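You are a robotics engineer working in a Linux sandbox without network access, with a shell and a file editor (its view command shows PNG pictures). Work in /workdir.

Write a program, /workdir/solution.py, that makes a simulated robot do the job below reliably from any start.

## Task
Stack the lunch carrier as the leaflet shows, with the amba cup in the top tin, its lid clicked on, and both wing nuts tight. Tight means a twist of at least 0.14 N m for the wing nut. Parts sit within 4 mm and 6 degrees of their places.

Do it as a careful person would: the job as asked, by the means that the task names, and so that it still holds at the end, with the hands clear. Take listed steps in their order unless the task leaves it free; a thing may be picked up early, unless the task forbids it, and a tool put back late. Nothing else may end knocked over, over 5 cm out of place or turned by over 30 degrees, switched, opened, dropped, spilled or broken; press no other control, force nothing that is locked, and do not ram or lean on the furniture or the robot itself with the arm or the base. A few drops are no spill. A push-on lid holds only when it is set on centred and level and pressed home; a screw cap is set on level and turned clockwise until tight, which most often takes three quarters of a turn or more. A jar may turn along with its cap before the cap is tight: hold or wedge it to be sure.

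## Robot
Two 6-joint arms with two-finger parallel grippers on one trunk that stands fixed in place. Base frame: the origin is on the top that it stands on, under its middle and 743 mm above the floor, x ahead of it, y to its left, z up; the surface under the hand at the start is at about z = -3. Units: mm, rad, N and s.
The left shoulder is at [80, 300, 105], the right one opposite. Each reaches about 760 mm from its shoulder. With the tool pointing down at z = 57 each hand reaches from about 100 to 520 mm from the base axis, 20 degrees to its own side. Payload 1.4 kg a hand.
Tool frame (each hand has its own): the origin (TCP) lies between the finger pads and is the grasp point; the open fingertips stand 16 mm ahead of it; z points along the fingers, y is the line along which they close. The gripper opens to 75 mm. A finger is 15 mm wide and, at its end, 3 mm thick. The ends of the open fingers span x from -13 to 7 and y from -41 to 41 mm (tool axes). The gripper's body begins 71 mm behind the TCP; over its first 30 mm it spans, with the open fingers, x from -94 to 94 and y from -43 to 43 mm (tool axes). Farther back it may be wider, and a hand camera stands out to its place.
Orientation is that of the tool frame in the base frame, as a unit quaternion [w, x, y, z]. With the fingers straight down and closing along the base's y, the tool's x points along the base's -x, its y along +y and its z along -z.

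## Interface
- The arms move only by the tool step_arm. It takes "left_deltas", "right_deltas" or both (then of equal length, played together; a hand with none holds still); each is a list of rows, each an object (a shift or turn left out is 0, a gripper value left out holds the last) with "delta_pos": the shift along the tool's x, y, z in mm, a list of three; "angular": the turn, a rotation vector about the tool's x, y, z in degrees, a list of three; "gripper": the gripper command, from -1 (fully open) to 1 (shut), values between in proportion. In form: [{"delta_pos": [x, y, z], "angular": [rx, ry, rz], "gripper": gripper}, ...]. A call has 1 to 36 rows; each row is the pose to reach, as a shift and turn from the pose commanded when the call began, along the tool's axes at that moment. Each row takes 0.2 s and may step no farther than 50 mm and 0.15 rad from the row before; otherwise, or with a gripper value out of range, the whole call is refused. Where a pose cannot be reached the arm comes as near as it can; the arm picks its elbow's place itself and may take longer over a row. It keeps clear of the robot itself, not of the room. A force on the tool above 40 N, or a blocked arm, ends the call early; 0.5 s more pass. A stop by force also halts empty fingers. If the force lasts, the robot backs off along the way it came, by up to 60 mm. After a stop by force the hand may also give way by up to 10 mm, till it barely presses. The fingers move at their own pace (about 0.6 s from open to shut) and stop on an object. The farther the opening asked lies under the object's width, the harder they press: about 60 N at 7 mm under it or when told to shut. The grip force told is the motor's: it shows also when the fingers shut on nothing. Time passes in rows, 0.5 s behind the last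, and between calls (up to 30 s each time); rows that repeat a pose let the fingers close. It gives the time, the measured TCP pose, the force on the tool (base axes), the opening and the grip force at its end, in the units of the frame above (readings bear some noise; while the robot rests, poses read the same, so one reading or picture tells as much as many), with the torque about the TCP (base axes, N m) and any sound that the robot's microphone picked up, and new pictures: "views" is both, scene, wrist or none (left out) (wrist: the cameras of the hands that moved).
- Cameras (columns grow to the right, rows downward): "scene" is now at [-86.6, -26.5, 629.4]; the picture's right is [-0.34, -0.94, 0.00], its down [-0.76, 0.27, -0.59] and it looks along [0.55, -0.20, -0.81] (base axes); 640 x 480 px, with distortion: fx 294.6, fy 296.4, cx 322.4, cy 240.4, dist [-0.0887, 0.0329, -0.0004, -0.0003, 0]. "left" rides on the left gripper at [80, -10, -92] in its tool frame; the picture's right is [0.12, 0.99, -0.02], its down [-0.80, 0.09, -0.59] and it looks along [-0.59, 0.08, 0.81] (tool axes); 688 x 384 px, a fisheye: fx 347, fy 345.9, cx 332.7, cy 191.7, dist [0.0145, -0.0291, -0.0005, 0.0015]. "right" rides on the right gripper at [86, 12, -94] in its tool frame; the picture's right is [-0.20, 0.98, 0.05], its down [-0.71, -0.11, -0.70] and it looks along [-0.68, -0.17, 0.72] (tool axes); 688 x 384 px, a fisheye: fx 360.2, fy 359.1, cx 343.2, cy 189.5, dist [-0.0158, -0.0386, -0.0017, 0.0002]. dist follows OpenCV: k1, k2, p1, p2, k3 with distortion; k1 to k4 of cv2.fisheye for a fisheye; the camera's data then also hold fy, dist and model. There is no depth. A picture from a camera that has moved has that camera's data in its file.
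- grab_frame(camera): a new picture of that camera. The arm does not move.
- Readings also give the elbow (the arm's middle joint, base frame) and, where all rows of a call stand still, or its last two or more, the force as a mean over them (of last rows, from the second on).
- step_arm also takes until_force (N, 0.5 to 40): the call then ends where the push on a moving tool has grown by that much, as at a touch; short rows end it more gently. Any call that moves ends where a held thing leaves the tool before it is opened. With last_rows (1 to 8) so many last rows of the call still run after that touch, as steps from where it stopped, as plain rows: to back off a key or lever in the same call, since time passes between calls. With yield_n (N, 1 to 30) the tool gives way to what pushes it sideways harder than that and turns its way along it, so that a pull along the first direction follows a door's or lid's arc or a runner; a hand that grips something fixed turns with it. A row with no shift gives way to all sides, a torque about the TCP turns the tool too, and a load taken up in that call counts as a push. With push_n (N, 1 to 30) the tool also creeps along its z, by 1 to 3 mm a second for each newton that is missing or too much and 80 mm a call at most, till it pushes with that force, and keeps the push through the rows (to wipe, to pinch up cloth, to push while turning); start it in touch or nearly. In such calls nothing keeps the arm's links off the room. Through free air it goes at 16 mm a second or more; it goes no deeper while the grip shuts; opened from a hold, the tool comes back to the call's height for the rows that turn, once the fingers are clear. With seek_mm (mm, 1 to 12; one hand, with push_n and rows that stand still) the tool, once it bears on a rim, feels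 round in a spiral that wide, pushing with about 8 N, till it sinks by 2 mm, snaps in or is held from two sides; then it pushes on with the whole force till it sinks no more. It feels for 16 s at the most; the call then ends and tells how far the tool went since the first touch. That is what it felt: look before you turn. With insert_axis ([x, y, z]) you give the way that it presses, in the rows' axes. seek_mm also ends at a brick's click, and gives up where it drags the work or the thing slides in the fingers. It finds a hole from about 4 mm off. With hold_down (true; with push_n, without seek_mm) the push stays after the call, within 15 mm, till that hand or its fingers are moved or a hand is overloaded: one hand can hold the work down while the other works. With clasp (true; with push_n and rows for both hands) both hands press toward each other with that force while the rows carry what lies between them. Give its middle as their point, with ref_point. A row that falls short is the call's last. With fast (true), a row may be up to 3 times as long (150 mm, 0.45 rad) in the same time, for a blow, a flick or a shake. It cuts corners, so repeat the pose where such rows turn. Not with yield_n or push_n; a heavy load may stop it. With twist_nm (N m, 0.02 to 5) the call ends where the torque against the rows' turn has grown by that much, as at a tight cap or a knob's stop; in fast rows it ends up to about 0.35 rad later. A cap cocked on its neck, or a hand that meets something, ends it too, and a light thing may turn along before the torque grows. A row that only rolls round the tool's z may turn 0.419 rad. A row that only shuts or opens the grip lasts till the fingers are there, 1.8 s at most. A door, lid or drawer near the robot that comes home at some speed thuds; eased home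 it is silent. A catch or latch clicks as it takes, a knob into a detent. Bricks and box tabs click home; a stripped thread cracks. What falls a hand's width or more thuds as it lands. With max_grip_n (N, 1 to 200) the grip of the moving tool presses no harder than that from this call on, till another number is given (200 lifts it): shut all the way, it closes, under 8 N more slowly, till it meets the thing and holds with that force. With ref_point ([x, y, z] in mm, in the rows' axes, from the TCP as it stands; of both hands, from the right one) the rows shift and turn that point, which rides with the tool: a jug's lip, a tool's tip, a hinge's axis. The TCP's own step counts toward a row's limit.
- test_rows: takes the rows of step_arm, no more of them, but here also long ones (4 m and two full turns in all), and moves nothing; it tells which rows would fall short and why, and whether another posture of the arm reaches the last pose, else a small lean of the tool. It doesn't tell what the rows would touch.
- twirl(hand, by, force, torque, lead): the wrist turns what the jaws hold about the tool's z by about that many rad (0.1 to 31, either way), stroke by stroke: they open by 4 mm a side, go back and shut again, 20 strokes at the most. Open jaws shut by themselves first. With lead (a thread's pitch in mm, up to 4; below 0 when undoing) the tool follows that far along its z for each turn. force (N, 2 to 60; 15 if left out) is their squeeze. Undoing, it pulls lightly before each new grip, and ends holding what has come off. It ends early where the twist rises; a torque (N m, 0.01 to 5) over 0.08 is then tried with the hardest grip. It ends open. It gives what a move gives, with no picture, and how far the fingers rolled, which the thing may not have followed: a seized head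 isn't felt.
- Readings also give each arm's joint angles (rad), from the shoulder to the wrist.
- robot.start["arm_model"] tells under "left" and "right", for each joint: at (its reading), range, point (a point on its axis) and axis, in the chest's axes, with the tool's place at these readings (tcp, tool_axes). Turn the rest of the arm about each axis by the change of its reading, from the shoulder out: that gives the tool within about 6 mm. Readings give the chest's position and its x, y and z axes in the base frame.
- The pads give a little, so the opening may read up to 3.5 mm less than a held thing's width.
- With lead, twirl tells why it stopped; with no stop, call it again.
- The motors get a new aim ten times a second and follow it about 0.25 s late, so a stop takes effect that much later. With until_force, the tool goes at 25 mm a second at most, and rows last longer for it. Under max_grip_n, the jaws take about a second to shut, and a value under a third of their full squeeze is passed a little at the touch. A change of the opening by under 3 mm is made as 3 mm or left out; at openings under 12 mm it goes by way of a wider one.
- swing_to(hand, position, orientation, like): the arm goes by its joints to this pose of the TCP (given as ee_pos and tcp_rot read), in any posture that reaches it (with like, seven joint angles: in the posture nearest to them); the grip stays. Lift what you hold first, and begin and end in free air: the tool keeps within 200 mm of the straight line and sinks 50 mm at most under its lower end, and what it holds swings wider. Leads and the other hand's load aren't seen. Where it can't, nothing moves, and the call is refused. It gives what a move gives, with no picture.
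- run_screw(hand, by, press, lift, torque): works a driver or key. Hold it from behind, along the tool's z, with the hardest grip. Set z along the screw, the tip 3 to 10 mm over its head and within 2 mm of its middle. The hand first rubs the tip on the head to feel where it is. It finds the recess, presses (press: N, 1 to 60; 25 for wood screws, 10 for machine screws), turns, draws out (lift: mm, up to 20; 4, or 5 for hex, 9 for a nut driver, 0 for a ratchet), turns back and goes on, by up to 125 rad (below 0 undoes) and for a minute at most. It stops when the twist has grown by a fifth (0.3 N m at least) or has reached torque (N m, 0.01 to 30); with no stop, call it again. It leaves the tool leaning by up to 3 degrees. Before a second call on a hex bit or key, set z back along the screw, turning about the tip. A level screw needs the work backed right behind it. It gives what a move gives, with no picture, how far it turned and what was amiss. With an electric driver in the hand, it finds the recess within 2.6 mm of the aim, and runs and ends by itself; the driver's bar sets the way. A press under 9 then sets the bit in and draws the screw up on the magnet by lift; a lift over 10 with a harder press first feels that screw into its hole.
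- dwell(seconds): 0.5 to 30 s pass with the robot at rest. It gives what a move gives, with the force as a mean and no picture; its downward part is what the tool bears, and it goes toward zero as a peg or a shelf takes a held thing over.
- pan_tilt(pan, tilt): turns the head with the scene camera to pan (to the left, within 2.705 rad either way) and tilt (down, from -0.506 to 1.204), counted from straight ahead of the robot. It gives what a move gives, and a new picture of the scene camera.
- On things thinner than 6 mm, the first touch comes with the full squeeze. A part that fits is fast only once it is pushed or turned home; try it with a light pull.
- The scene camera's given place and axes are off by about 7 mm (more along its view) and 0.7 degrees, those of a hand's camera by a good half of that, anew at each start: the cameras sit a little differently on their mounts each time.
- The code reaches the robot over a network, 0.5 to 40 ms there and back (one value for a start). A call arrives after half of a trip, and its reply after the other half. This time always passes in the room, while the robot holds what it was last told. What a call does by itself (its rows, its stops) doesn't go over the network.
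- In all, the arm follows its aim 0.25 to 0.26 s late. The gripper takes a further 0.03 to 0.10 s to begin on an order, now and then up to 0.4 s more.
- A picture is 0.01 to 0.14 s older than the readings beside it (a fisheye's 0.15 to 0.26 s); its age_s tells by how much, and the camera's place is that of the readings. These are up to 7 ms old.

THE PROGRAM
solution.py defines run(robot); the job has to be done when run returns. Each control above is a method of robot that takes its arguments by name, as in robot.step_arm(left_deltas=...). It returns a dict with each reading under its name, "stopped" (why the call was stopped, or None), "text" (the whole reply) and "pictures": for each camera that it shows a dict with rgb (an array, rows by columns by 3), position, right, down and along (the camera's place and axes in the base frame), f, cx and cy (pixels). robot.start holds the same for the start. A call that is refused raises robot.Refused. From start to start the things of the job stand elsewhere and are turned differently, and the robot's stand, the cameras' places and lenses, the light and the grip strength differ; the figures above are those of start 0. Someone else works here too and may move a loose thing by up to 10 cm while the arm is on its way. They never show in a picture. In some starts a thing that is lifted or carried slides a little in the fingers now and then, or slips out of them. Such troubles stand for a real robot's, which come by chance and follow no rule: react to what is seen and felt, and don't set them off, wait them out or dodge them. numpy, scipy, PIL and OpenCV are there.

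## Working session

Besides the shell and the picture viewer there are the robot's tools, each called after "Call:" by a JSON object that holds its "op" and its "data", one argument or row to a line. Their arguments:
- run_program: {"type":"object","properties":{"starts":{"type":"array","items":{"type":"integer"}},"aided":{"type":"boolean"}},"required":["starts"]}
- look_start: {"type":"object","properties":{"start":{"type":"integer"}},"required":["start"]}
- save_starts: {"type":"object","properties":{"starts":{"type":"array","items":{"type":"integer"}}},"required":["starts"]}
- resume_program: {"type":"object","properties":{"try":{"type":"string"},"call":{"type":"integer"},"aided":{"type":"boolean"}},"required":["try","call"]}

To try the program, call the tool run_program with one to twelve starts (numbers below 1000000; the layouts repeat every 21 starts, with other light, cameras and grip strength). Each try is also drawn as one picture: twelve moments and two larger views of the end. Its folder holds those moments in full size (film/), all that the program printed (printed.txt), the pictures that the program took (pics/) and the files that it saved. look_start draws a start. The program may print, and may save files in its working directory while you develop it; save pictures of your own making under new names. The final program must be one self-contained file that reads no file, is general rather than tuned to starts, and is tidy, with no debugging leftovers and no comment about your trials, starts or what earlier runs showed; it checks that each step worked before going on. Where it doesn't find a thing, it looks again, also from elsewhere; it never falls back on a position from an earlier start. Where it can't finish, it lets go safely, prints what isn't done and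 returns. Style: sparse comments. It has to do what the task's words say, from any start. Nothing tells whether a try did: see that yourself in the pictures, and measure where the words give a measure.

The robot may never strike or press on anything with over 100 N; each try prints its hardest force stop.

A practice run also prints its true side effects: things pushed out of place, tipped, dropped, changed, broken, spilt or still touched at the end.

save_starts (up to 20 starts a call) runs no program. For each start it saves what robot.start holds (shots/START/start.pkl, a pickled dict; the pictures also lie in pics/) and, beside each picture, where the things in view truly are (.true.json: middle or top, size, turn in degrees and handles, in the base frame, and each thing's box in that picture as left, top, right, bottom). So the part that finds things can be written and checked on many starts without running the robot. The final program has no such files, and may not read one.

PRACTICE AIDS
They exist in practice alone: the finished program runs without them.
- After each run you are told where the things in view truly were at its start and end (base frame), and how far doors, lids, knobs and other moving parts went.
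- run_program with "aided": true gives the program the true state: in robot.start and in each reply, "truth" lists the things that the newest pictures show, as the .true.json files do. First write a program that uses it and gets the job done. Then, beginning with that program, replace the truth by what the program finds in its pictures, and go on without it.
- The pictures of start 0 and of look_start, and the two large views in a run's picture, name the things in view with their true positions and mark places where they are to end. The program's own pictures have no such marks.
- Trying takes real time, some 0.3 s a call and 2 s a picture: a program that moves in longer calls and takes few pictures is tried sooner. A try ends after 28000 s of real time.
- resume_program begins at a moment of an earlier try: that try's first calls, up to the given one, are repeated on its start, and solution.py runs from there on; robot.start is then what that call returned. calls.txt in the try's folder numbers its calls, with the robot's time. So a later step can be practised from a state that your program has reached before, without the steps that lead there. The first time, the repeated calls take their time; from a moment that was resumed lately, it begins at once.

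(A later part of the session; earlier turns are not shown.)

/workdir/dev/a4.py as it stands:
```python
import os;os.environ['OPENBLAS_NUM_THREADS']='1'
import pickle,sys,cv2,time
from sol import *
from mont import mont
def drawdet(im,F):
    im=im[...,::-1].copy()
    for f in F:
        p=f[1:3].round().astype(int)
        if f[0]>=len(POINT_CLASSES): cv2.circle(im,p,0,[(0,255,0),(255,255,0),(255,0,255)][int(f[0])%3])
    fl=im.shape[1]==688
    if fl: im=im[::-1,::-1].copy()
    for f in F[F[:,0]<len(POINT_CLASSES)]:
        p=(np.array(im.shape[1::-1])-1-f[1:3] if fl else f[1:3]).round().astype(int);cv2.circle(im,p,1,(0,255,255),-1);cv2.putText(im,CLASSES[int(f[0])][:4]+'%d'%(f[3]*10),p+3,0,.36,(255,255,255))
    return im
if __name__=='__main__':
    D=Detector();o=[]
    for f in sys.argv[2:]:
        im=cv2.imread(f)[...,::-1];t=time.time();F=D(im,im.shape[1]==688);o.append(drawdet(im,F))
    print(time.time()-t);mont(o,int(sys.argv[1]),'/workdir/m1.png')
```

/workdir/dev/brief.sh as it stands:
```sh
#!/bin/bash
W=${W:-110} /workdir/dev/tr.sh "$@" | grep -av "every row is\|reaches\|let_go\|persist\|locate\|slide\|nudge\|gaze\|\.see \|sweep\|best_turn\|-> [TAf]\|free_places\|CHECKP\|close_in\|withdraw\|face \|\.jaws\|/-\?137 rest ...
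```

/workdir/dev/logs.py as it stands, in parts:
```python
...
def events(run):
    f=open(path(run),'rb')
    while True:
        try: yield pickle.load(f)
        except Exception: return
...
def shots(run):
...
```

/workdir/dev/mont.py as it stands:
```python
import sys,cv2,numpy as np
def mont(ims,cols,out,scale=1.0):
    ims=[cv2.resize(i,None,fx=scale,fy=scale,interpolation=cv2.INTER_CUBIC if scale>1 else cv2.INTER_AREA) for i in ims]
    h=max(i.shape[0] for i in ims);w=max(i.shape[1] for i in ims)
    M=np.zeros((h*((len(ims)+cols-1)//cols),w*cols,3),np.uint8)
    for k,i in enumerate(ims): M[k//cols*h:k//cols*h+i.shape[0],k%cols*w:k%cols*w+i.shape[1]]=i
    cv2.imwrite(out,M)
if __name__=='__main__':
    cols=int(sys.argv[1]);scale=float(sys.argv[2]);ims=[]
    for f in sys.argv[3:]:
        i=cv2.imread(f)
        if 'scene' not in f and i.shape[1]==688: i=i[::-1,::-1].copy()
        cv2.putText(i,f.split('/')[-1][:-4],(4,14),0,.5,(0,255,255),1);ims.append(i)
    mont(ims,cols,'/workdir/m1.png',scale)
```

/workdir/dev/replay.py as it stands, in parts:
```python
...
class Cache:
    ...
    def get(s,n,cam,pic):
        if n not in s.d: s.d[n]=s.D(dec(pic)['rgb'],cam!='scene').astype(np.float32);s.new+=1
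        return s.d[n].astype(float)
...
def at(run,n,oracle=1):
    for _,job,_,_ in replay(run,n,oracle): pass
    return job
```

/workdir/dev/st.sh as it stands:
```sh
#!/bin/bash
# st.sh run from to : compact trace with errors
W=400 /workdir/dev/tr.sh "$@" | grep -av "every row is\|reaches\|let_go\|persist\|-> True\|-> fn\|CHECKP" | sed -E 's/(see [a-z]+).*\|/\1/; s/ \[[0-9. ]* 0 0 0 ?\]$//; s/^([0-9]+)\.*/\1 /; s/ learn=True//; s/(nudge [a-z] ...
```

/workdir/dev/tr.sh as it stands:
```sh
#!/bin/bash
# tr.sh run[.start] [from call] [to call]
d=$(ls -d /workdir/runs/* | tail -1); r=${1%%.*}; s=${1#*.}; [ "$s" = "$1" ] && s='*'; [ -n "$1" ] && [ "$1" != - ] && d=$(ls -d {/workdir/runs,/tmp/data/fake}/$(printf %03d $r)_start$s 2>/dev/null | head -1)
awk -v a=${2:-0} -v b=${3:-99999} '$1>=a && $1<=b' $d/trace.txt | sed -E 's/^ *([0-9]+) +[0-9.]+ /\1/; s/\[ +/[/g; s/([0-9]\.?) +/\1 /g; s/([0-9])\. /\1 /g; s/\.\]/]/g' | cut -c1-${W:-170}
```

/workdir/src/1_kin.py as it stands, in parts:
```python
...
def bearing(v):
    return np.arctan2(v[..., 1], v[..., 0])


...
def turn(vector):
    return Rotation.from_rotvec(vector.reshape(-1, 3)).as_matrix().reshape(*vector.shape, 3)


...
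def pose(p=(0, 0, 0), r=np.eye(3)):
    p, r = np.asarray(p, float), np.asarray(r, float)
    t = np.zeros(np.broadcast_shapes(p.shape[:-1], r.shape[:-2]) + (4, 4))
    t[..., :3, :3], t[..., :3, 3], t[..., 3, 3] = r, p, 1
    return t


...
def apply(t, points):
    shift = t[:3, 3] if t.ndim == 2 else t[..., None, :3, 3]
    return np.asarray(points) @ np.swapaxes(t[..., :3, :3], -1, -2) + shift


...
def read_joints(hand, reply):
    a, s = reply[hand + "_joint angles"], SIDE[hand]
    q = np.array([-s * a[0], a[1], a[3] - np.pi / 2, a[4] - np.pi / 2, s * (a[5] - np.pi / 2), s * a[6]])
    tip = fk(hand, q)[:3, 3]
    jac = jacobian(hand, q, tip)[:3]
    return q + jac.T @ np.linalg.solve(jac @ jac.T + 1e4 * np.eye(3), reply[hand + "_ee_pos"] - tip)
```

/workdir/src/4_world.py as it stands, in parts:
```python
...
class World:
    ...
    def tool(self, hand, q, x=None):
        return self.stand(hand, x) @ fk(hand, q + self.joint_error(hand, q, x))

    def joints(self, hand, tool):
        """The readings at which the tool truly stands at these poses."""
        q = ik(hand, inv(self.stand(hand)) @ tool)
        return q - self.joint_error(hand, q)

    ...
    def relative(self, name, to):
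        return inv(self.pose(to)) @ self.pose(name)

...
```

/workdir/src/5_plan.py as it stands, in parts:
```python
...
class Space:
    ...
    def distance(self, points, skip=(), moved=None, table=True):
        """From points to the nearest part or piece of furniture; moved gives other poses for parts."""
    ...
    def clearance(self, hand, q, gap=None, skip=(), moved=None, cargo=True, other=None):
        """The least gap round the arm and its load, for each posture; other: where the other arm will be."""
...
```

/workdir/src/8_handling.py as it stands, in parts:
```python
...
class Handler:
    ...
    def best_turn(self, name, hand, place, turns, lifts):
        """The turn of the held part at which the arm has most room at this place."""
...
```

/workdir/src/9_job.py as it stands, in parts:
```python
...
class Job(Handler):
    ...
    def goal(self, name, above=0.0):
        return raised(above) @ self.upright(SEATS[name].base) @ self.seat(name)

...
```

View /workdir/m1.png

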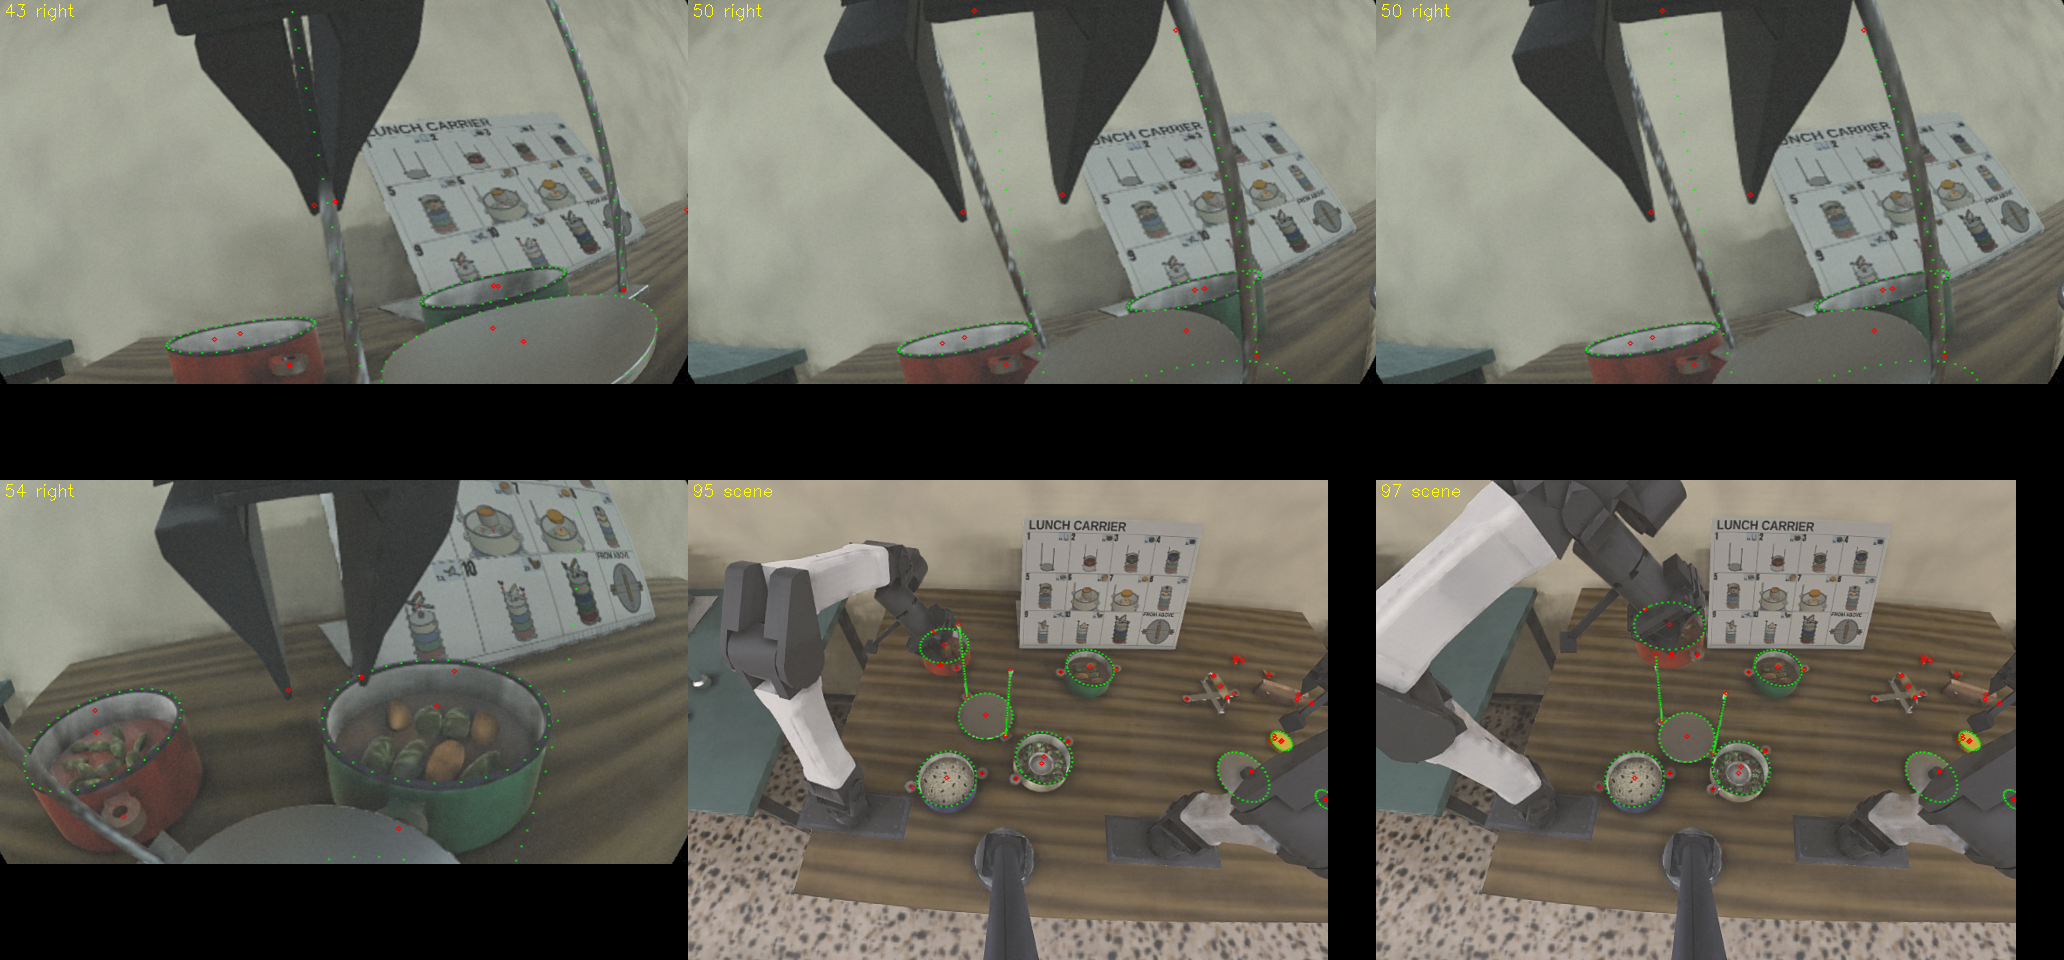

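```bash
cd /workdir/dev; cat path.py | head -20; python3 - <<'EOF'
from logs import *
np.set_printoptions(precision=1,suppress=True)
n=-1
for e in events('32.102'):
    if e[0]=='call':
        n+=1;r=e[3]
        if 42<=n<=51:
            if 'right_ee_pos' in r: print(n,e[1],r['t'],r['right_ee_pos'],r['right_contact_force'],r['right_finger_gap'],read_joints('right',r).round(2).tolist(),len(e[2].get('right_deltas',[])))
            print(*[(n,t['centre'],t['yaw'],t['tilt']) for t in r.get('truth') or [] if t['name']=='carrier frame' and r['pictures']],end='')
EOF
```

```text
"""path.py RUN hand part from to: fingertip place (own estimate), force, truth of the part"""
from replay import *
from h import NAMES
run,hand,part,a,b=sys.argv[1:6];a,b=int(a),int(b);rd=World.read;last=[None]
def read(w,r):
    rd(w,r);n=S.tap.n;t=[(*map(int,t['centre']),t['tilt']) for t in S.tap.truth if NAMES.get(t['name'])==part];p=apply(w.pose(hand),16*UP)-w.table*UP
    if n>=a and p[2]<float(os.environ.get('Z',1e3)): print(n,p.round(),np.round(r[hand+'_contact_force']),*(t if t!=last[0] else []),end='; ');last[0]=t
World.read=read;np.set_printoptions(precision=0,formatter={'float':lambda v:'%d'%v})
for _ in replay(run,b,int(os.environ.get('OR',1))): pass
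42 step_arm 64.9 [288.4, 112.3, 129.0] [-0.2, 0.6, 0.8] 5.5 [1.33, 0.51, -0.17, -0.74, -1.04, -1.07] 19
(43, [292.0, 38.0, 147.0], -89.0, 3)44 step_arm 66.7 [293.4, 116.2, 125.6] [-1.4, 5.4, 4.0] 5.5 [1.33, 0.5, -0.14, -0.81, -1.06, -1.05] 5
(45, [287.0, 43.0, 143.0], -95.0, 6)46 step_arm 69.6 [294.5, 116.4, 126.4] [-1.6, 6.2, 5.2] 5.5 [1.32, 0.4, 0.04, -1.08, -1.0, -0.84] 11
47 step_arm 70.8 [294.8, 116.1, 127.6] [0.1, 1.5, 1.4] 5.5 [1.32, 0.4, 0.03, -1.08, -1.0, -0.84] 3
48 step_arm 72.3 [294.5, 116.3, 127.9] [-0.5, 0.2, 1.3] 35.5 [1.32, 0.4, 0.03, -1.08, -1.01, -0.84] 2
49 step_arm 74.1 [257.4, 113.1, 138.4] [0.6, -0.6, -3.0] 35.5 [1.4, 0.39, -0.01, -0.88, -1.05, -0.98] 6
(50, [285.0, 85.0, 127.0], -144.0, 22)51 pan_tilt 76.4 [257.4, 112.9, 138.4] [1.2, -0.8, -2.9] 35.5 [1.4, 0.39, -0.01, -0.88, -1.05, -0.98] 0
(51, [285.0, 85.0, 127.0], -144.0, 22)
```

```bash
cd /workdir/dev; python3 - <<'EOF'
from logs import *
np.set_printoptions(precision=1,suppress=True)
for s in shots('32.102'):
    if s['n'] in(2,3,4,13,14,21,22,23,24,28,31,41,43,51) and 'green' in s['poses']:
        T=s['poses']['green'];print(s['n'],T[:3,3],'%.0f'%np.degrees(bearing(T[:3,0])),'%.1f'%s['seen']['green'],[(t['centre'][:2],t['yaw']) for t in s['truth'] if 'green' in t['name']],end='; ')
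from replay import *
job=at('32.102',95);w=job.world
M=[e for e in events('32.102') if e[0]=='call']
cmd={}
for n,e in enumerate(M[:97]):
    kw=e[2]
    if e[1]=='swing_to': cmd[kw['hand']]=pose(kw['position'],Rotation.from_quat(np.roll(kw['orientation'],-1)).as_matrix())
    if e[1]=='step_arm' and 'left_deltas' in kw: P=np.array([cmd['left']@pose(r['delta_pos'],turn(np.radians(r['angular']))) for r in kw['left_deltas']]);cmd['left']=P[-1]
q=ik('left',P);q=q+job.rig.sag('left',q);print();print(w.parent['red'],w.pose('frame')[:3,3],apply(w.pose('frame'),[(67,0,220),(-67,0,220)]))
for c,T in zip(job.space.clearance('left',q),w.tool('left',q)@w.relative('red','left')): print('%d'%c,T[:3,3].round(),end=' ')
EOF
```

```text
2 [418.3 -22.8  -4.5] 147 3.4 [([415.0, -15.0], -32.0)]; 3 [419.8 -21.9  -4.7] 148 3.9 [([415.0, -15.0], -32.0)]; 4 [420.2 -22.1  -4.6] 148 3.9 [([415.0, -15.0], -32.0)]; 13 [417.6 -18.9  -1.6] 148 3.7 [([415.0, -15.0], -32.0)]; 14 [417.6 -18.8  -1.6] 148 3.2 [([415.0, -15.0], -32.0)]; 21 [417.  -19.2  -1.5] 148 3.6 [([415.0, -15.0], -32.0)]; 22 [416.9 -19.3  -1.4] 148 3.3 [([415.0, -15.0], -32.0)]; 23 [416.9 -19.3  -1.4] 148 3.8 [([415.0, -15.0], -32.0)]; 24 [416.9 -19.3  -1.5] 148 3.8 [([415.0, -15.0], -32.0)]; 28 [417.1 -19.3  -1.2] 148 3.6 [([415.0, -15.0], -32.0)]; 31 [416.7 -18.9  -0.5] 148 3.5 [([415.0, -15.0], -32.0)]; 41 [416.9 -18.9  -0.9] 148 0.8 [([415.0, -15.0], -32.0)]; 43 [417.  -18.9  -1. ] 148 2.0 [([415.0, -15.0], -32.0)]; 51 [416.2 -19.1  -0.9] 148 1.8 [([416.0, -16.0], -32.0)]; 
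left [303.7  65.6  -0.1] [[256.6  18.5 220. ]
 [350.6 114.  219.8]]
22 [440. 176.  68.] 27 [441. 178.  95.] 29 [439. 180. 121.] 29 [434. 181. 147.] 28 [428. 184. 172.] 24 [418. 186. 198.] 29 [410. 189. 217.] 33 [406. 190. 225.] 10 [392. 164. 229.] 21 [375. 139. 233.] 48 [356. 116. 237.] 30 [336.  95. 241.] 18 [310.  73. 245.] 21 [303.  68. 246.] 8 [306.  64. 225.] 8 [306.  64. 220.] 7 [305.  63. 215.] 7 [305.  63. 215.] 7 [305.  63. 215.] 7 [305.  63. 215.] 
```

```bash
cd /workdir/dev; ./brief.sh 32.102 24 41; python3 - <<'EOF'
from replay import *
import time
job=at('32.102',25,0);w=job.world
site=pose((292,40,w.table),rot(2,1.57))
print({n:PARTS['frame'].distance(apply(inv(site)@w.pose(n),PARTS[n].shell*w.scale)).min().round() for n in TINS},[(w.pose(n)[:2,3].round(),np.degrees(bearing(w.pose(n)[:3,0])).round()) for n in TINS])
job=at('32.102',95,0);w=job.world;s=job.space
spin=job.best_turn('red','left',job.goal('red'),GRIPS['red'].seat_turns,(0,94,209));g=w.joints('left',job.goal('red',209)@spin@w.relative('left','red'))
R=Space.route
def route(s,h,g,gap=None,margin=22): print('margin',margin,end=' ');return R(s,h,g,gap,margin)
Space.route=route
for m in(35,22,22):
    t=time.process_time();q=np.vstack(s.route('left',g,None,m));print('%.1fs'%(time.process_time()-t),s.clearance('left',q)[::2].round().astype(int).tolist())
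EOF
```

```text
24 steps;24 -> <generator object Job.steps at 0x7fce57d;25 place_frame;25 shift frame;25 pick frame right T[-68 -3 89]/-91;26 travel right T[372 -158 117]/161 39.7;38  -> 5.5;41 set_down frame right T[292 40 -1]/89;41 travel right T[287 109 112]/179;
{'red': np.float64(65.0), 'green': np.float64(23.0), 'blue': np.float64(65.0), 'cream': np.float64(30.0)} [(array([443., 169.]), np.float64(32.0)), (array([417., -19.]), np.float64(148.0)), (array([131., 118.]), np.float64(108.0)), (array([192., -66.]), np.float64(131.0))]
margin 35 0.5s [20, 23, 24, 24, 28, 30, 33, 35, 36, 36, 35, 33, 31, 29, 33, 34, 26, 28, 25, 26, 36, 51, 42, 26, 16, 17, 14, 10, 8, 8]
margin 22 3.1s [20, 22, 23, 25, 25, 27, 29, 29, 30, 31, 31, 31, 31, 31, 31, 30, 30, 29, 31, 28, 23, 23, 25, 30, 36, 41, 45, 51, 52, 52, 52, 48, 41, 32, 28, 25, 18, 16, 20, 15, 12, 18, 14, 11, 12, 10, 14, 14, 12, 8]
margin 22 5.4s [20, 25, 25, 25, 28, 33, 40, 47, 51, 52, 52, 52, 52, 52, 52, 52, 52, 52, 52, 52, 46, 35, 28, 28, 30, 30, 34, 36, 32, 25, 17, 17, 14, 10, 8, 8]
```

```bash
cd /workdir/dev; ./st.sh 32.90 535 601 | tr ';' '\n' | grep -av "gaze\|nudge\|see scene\|rest=1\|go_and" | sed 's/frame\[[^]]*\]//' | cut -c1-62 | tr '\n' ';'; python3 view.py 032.90 2 md 536 539 541 550
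```

```text
535 see R  handle[-1.8 1.7 -1.5 -0.5];535 sits handle;535 DONE fitting the handle [([268.0, -31.0, 204.0], -92.0, 0);535 locate nut None;535 face [267.7 -178.1 -3.4];536 JUMP second nut [420.2 -178.8];536 confirm nut;536 inspect [267.7 -178 -3.4] 200;537 travel R T[255 -196 90]/159 75;539 see R nut[-146.9 -0.4 -0.2 -19.6] ;539 inspect [267.7 -178 -3.3] 260;539 travel R T[270 -237 147]/139 75;541 see R nut[-146.9 -0.4 -0.2 -19.6] ;541 search nut;542 sweep [-1.5 -0.8 -0.2 0.5 1.1];547 inspect [267.7 -178 -10 ] 280;547 travel R T[227 -255 139]/151 75;549 JUMP nut [360 -39.6];549 see R  nut[-1.8 4.6 -1.2 -1.5];549 inspect [361.7 -44.6 -9.9] 200;549 travel R T[368 -96 65]/-169 75;551 see R  nut[-1 5.1 -1.8 -0.3];551 stack nut;551 take nut {};551 stage nut {};551 drag nut;551 TROUBLE the nut is out of reach;551 recover;552 sweep;556 locate nut the nut is out of reach;556 search nut;556 sweep [-1.5 -0.8 -0.2 0.5 1.1];561 JUMP nut [481.5 -34.8];561 inspect [474.8 -37 -10.1] 200;561 travel R T[441 -92 58]/152 75;563 see R  nut[127.3 9.2 -2.1 36.3];563 inspect [362.6 -43.9 -10.1] 280;563 travel R T[387 -132 142]/140 75;565 JUMP nut [353.5 -42.7];565 see R  nut[-0.1 4.5 -1.4 2.4];565 inspect [363.6 -44.2 -10.1] 200;565 travel R T[357 -107 64]/116 75;567 see R  nut[-0.8 3.2 0.1 0.9];567 stack nut;567 take nut {};567 stage nut {};567 drag nut;567 TROUBLE the nut is out of reach;567 recover;568 sweep;572 locate nut the nut is out of reach;572 search nut;572 sweep [-1.2 -0.5 0.1 0.8 1.4];577 inspect [362.9 -45.7 -10.2] 280;577 travel R T[305 -151 130]/176 75;579 JUMP nut [356.4 -41.1];579 see R  nut[-0.5 3 -1.2 2.1];579 inspect [363.2 -45.7 -10.2] 200;579 travel R T[370 -112 65]/-170 75;581 see R  nut[-1.5 2.4 0.1 1.4];581 stack nut;581 take nut {};581 stage nut {};581 free_places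 nut (300,-23.2) 2000;581  -> A(1342, 4, 4);581 shift nut A(80, 4, 4) A(80,);581 pick nut L T[0 12 9]/0;583 travel L T[377 -42 55]/-139 45.9;585 see L  nut[-1.4 2 0 0.7];585 slide L T[366 -43 32]/-140;587 see L  nut[-1.2 2.2 -0.1 0.7];587 slide L T[360 -42 19]/-140;589 see L  nut[-1.2 1.9 0.4 0.4];589 close_in L fn (left);589 slide L T[354 -43 10]/-140 5;591 see L  nut[-1.2 2 -0 0.5];593 see L  nut[-1.2 1.9 -0.1 0.6];595 see L  nut[-1.1 1.8 -0 0.5];597 see L  nut[-1.2 1.6 0.3 0.4];597 jaws L 0 max_grip_n=40;598  -> 6.5;598 jaws L 45.9;599  -> 45.6;599 TROUBLE the fingers missed the nut;599 recover;600 sweep;;
```

View /workdir/m1.png

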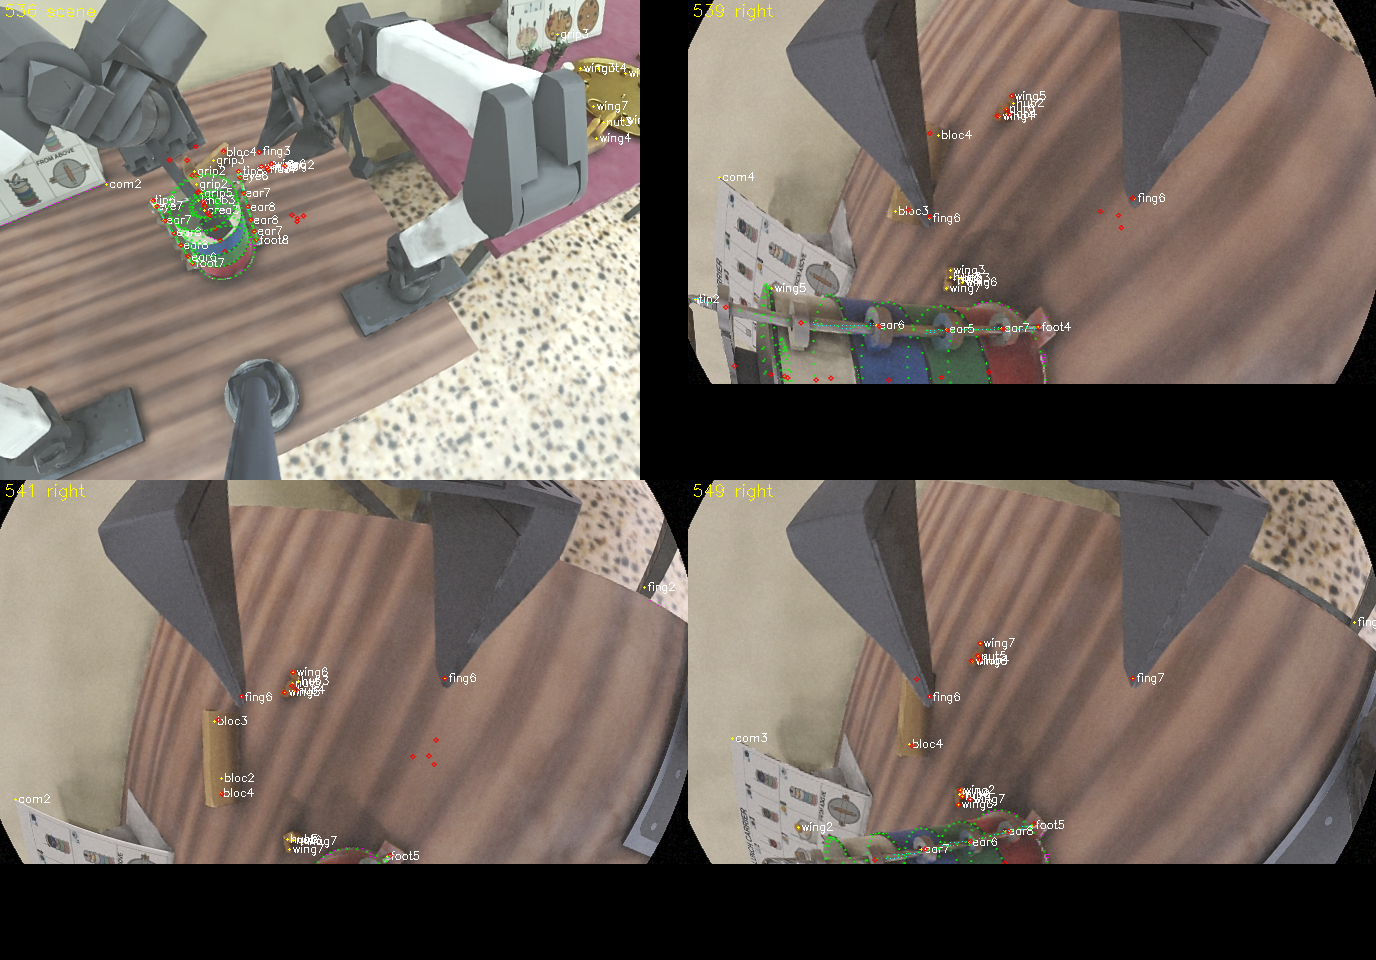

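```bash
cd /workdir/dev; ./brief.sh 32.92 388 440 | tr ';' '\n' | grep -av "travel\|go_and" | head -30 | tr '\n' ';'; F=cap python3 view.py 032.92 4 dzc 389 392 395 397 546 550 554 558; grep -n -i "brass\|def nut\|def block\|def jit\|def col" synth.py | cut -c1-260
```

```text
388 sits cup;388 DONE fitting the cup [([318.0, 23.0, 145.0], 60.0, 0)] [([318.0, 21.0, 104.0], 102.0, 0)];389 confirm cap;389 inspect [581.2 -271.2 -6.2] 200;392 close_cup;392 stack cap;392 clear_cap;392 fetch_away second nut;393 confirm second nut;393 inspect [598.8 -276.4 4.7] 200;395 inspect [603 -276 4.7] 260;397 search second nut;399 JUMP second nut [588.6 -276.6];403 inspect [579.6 -279.3 -6.2] 200;405 inspect [603.7 -276.3 -6.1] 280;407 inspect [510 -300 -6.1] 280;409 inspect [510 -100 -6.2] 280;411 inspect [510 -500 -6.1] 280;413 JUMP handle [206.8 -454 ];413 inspect [320 -300 -6] 280;415 inspect [320 -100 -6.1] 280;417 inspect [320 -500 -6.1] 280;419 inspect [510 100 -6.1] 280;422 inspect [510 -700 -6.1] 280;425 inspect [320 100 -6.1] 280;428 inspect [130 -300 -6.1] 280;431 JUMP second nut [594.1 -266.8];431 JUMP block [426.8 -299.2];431 inspect [591.9 -270 -6.1] 200;433 inspect [130 -100 -6.1] 280;28: cupwall=((.55,.56,.55),.5,.5),amba=((.62,.22,.03),0,1.),yellow=((.9,.52,.03),0,.4),brass=((.85,.45,.1),1,.6),blockwood=((.38,.22,.08),0,.2),dark=((.045,.045,.05),0,.3),white=((.8,.8,.8),0,.3),board=((.6,.6,.58),0,.1),
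99:            p=np.array([U(-300,300),U(-250,250),0]);e=np.exp(rng.normal(size=3)*.7)*18;m=rng.choice(['c%d'%rng.integers(8),'c%d'%rng.integers(8),'steel','brass','blockwood','inner'])
```

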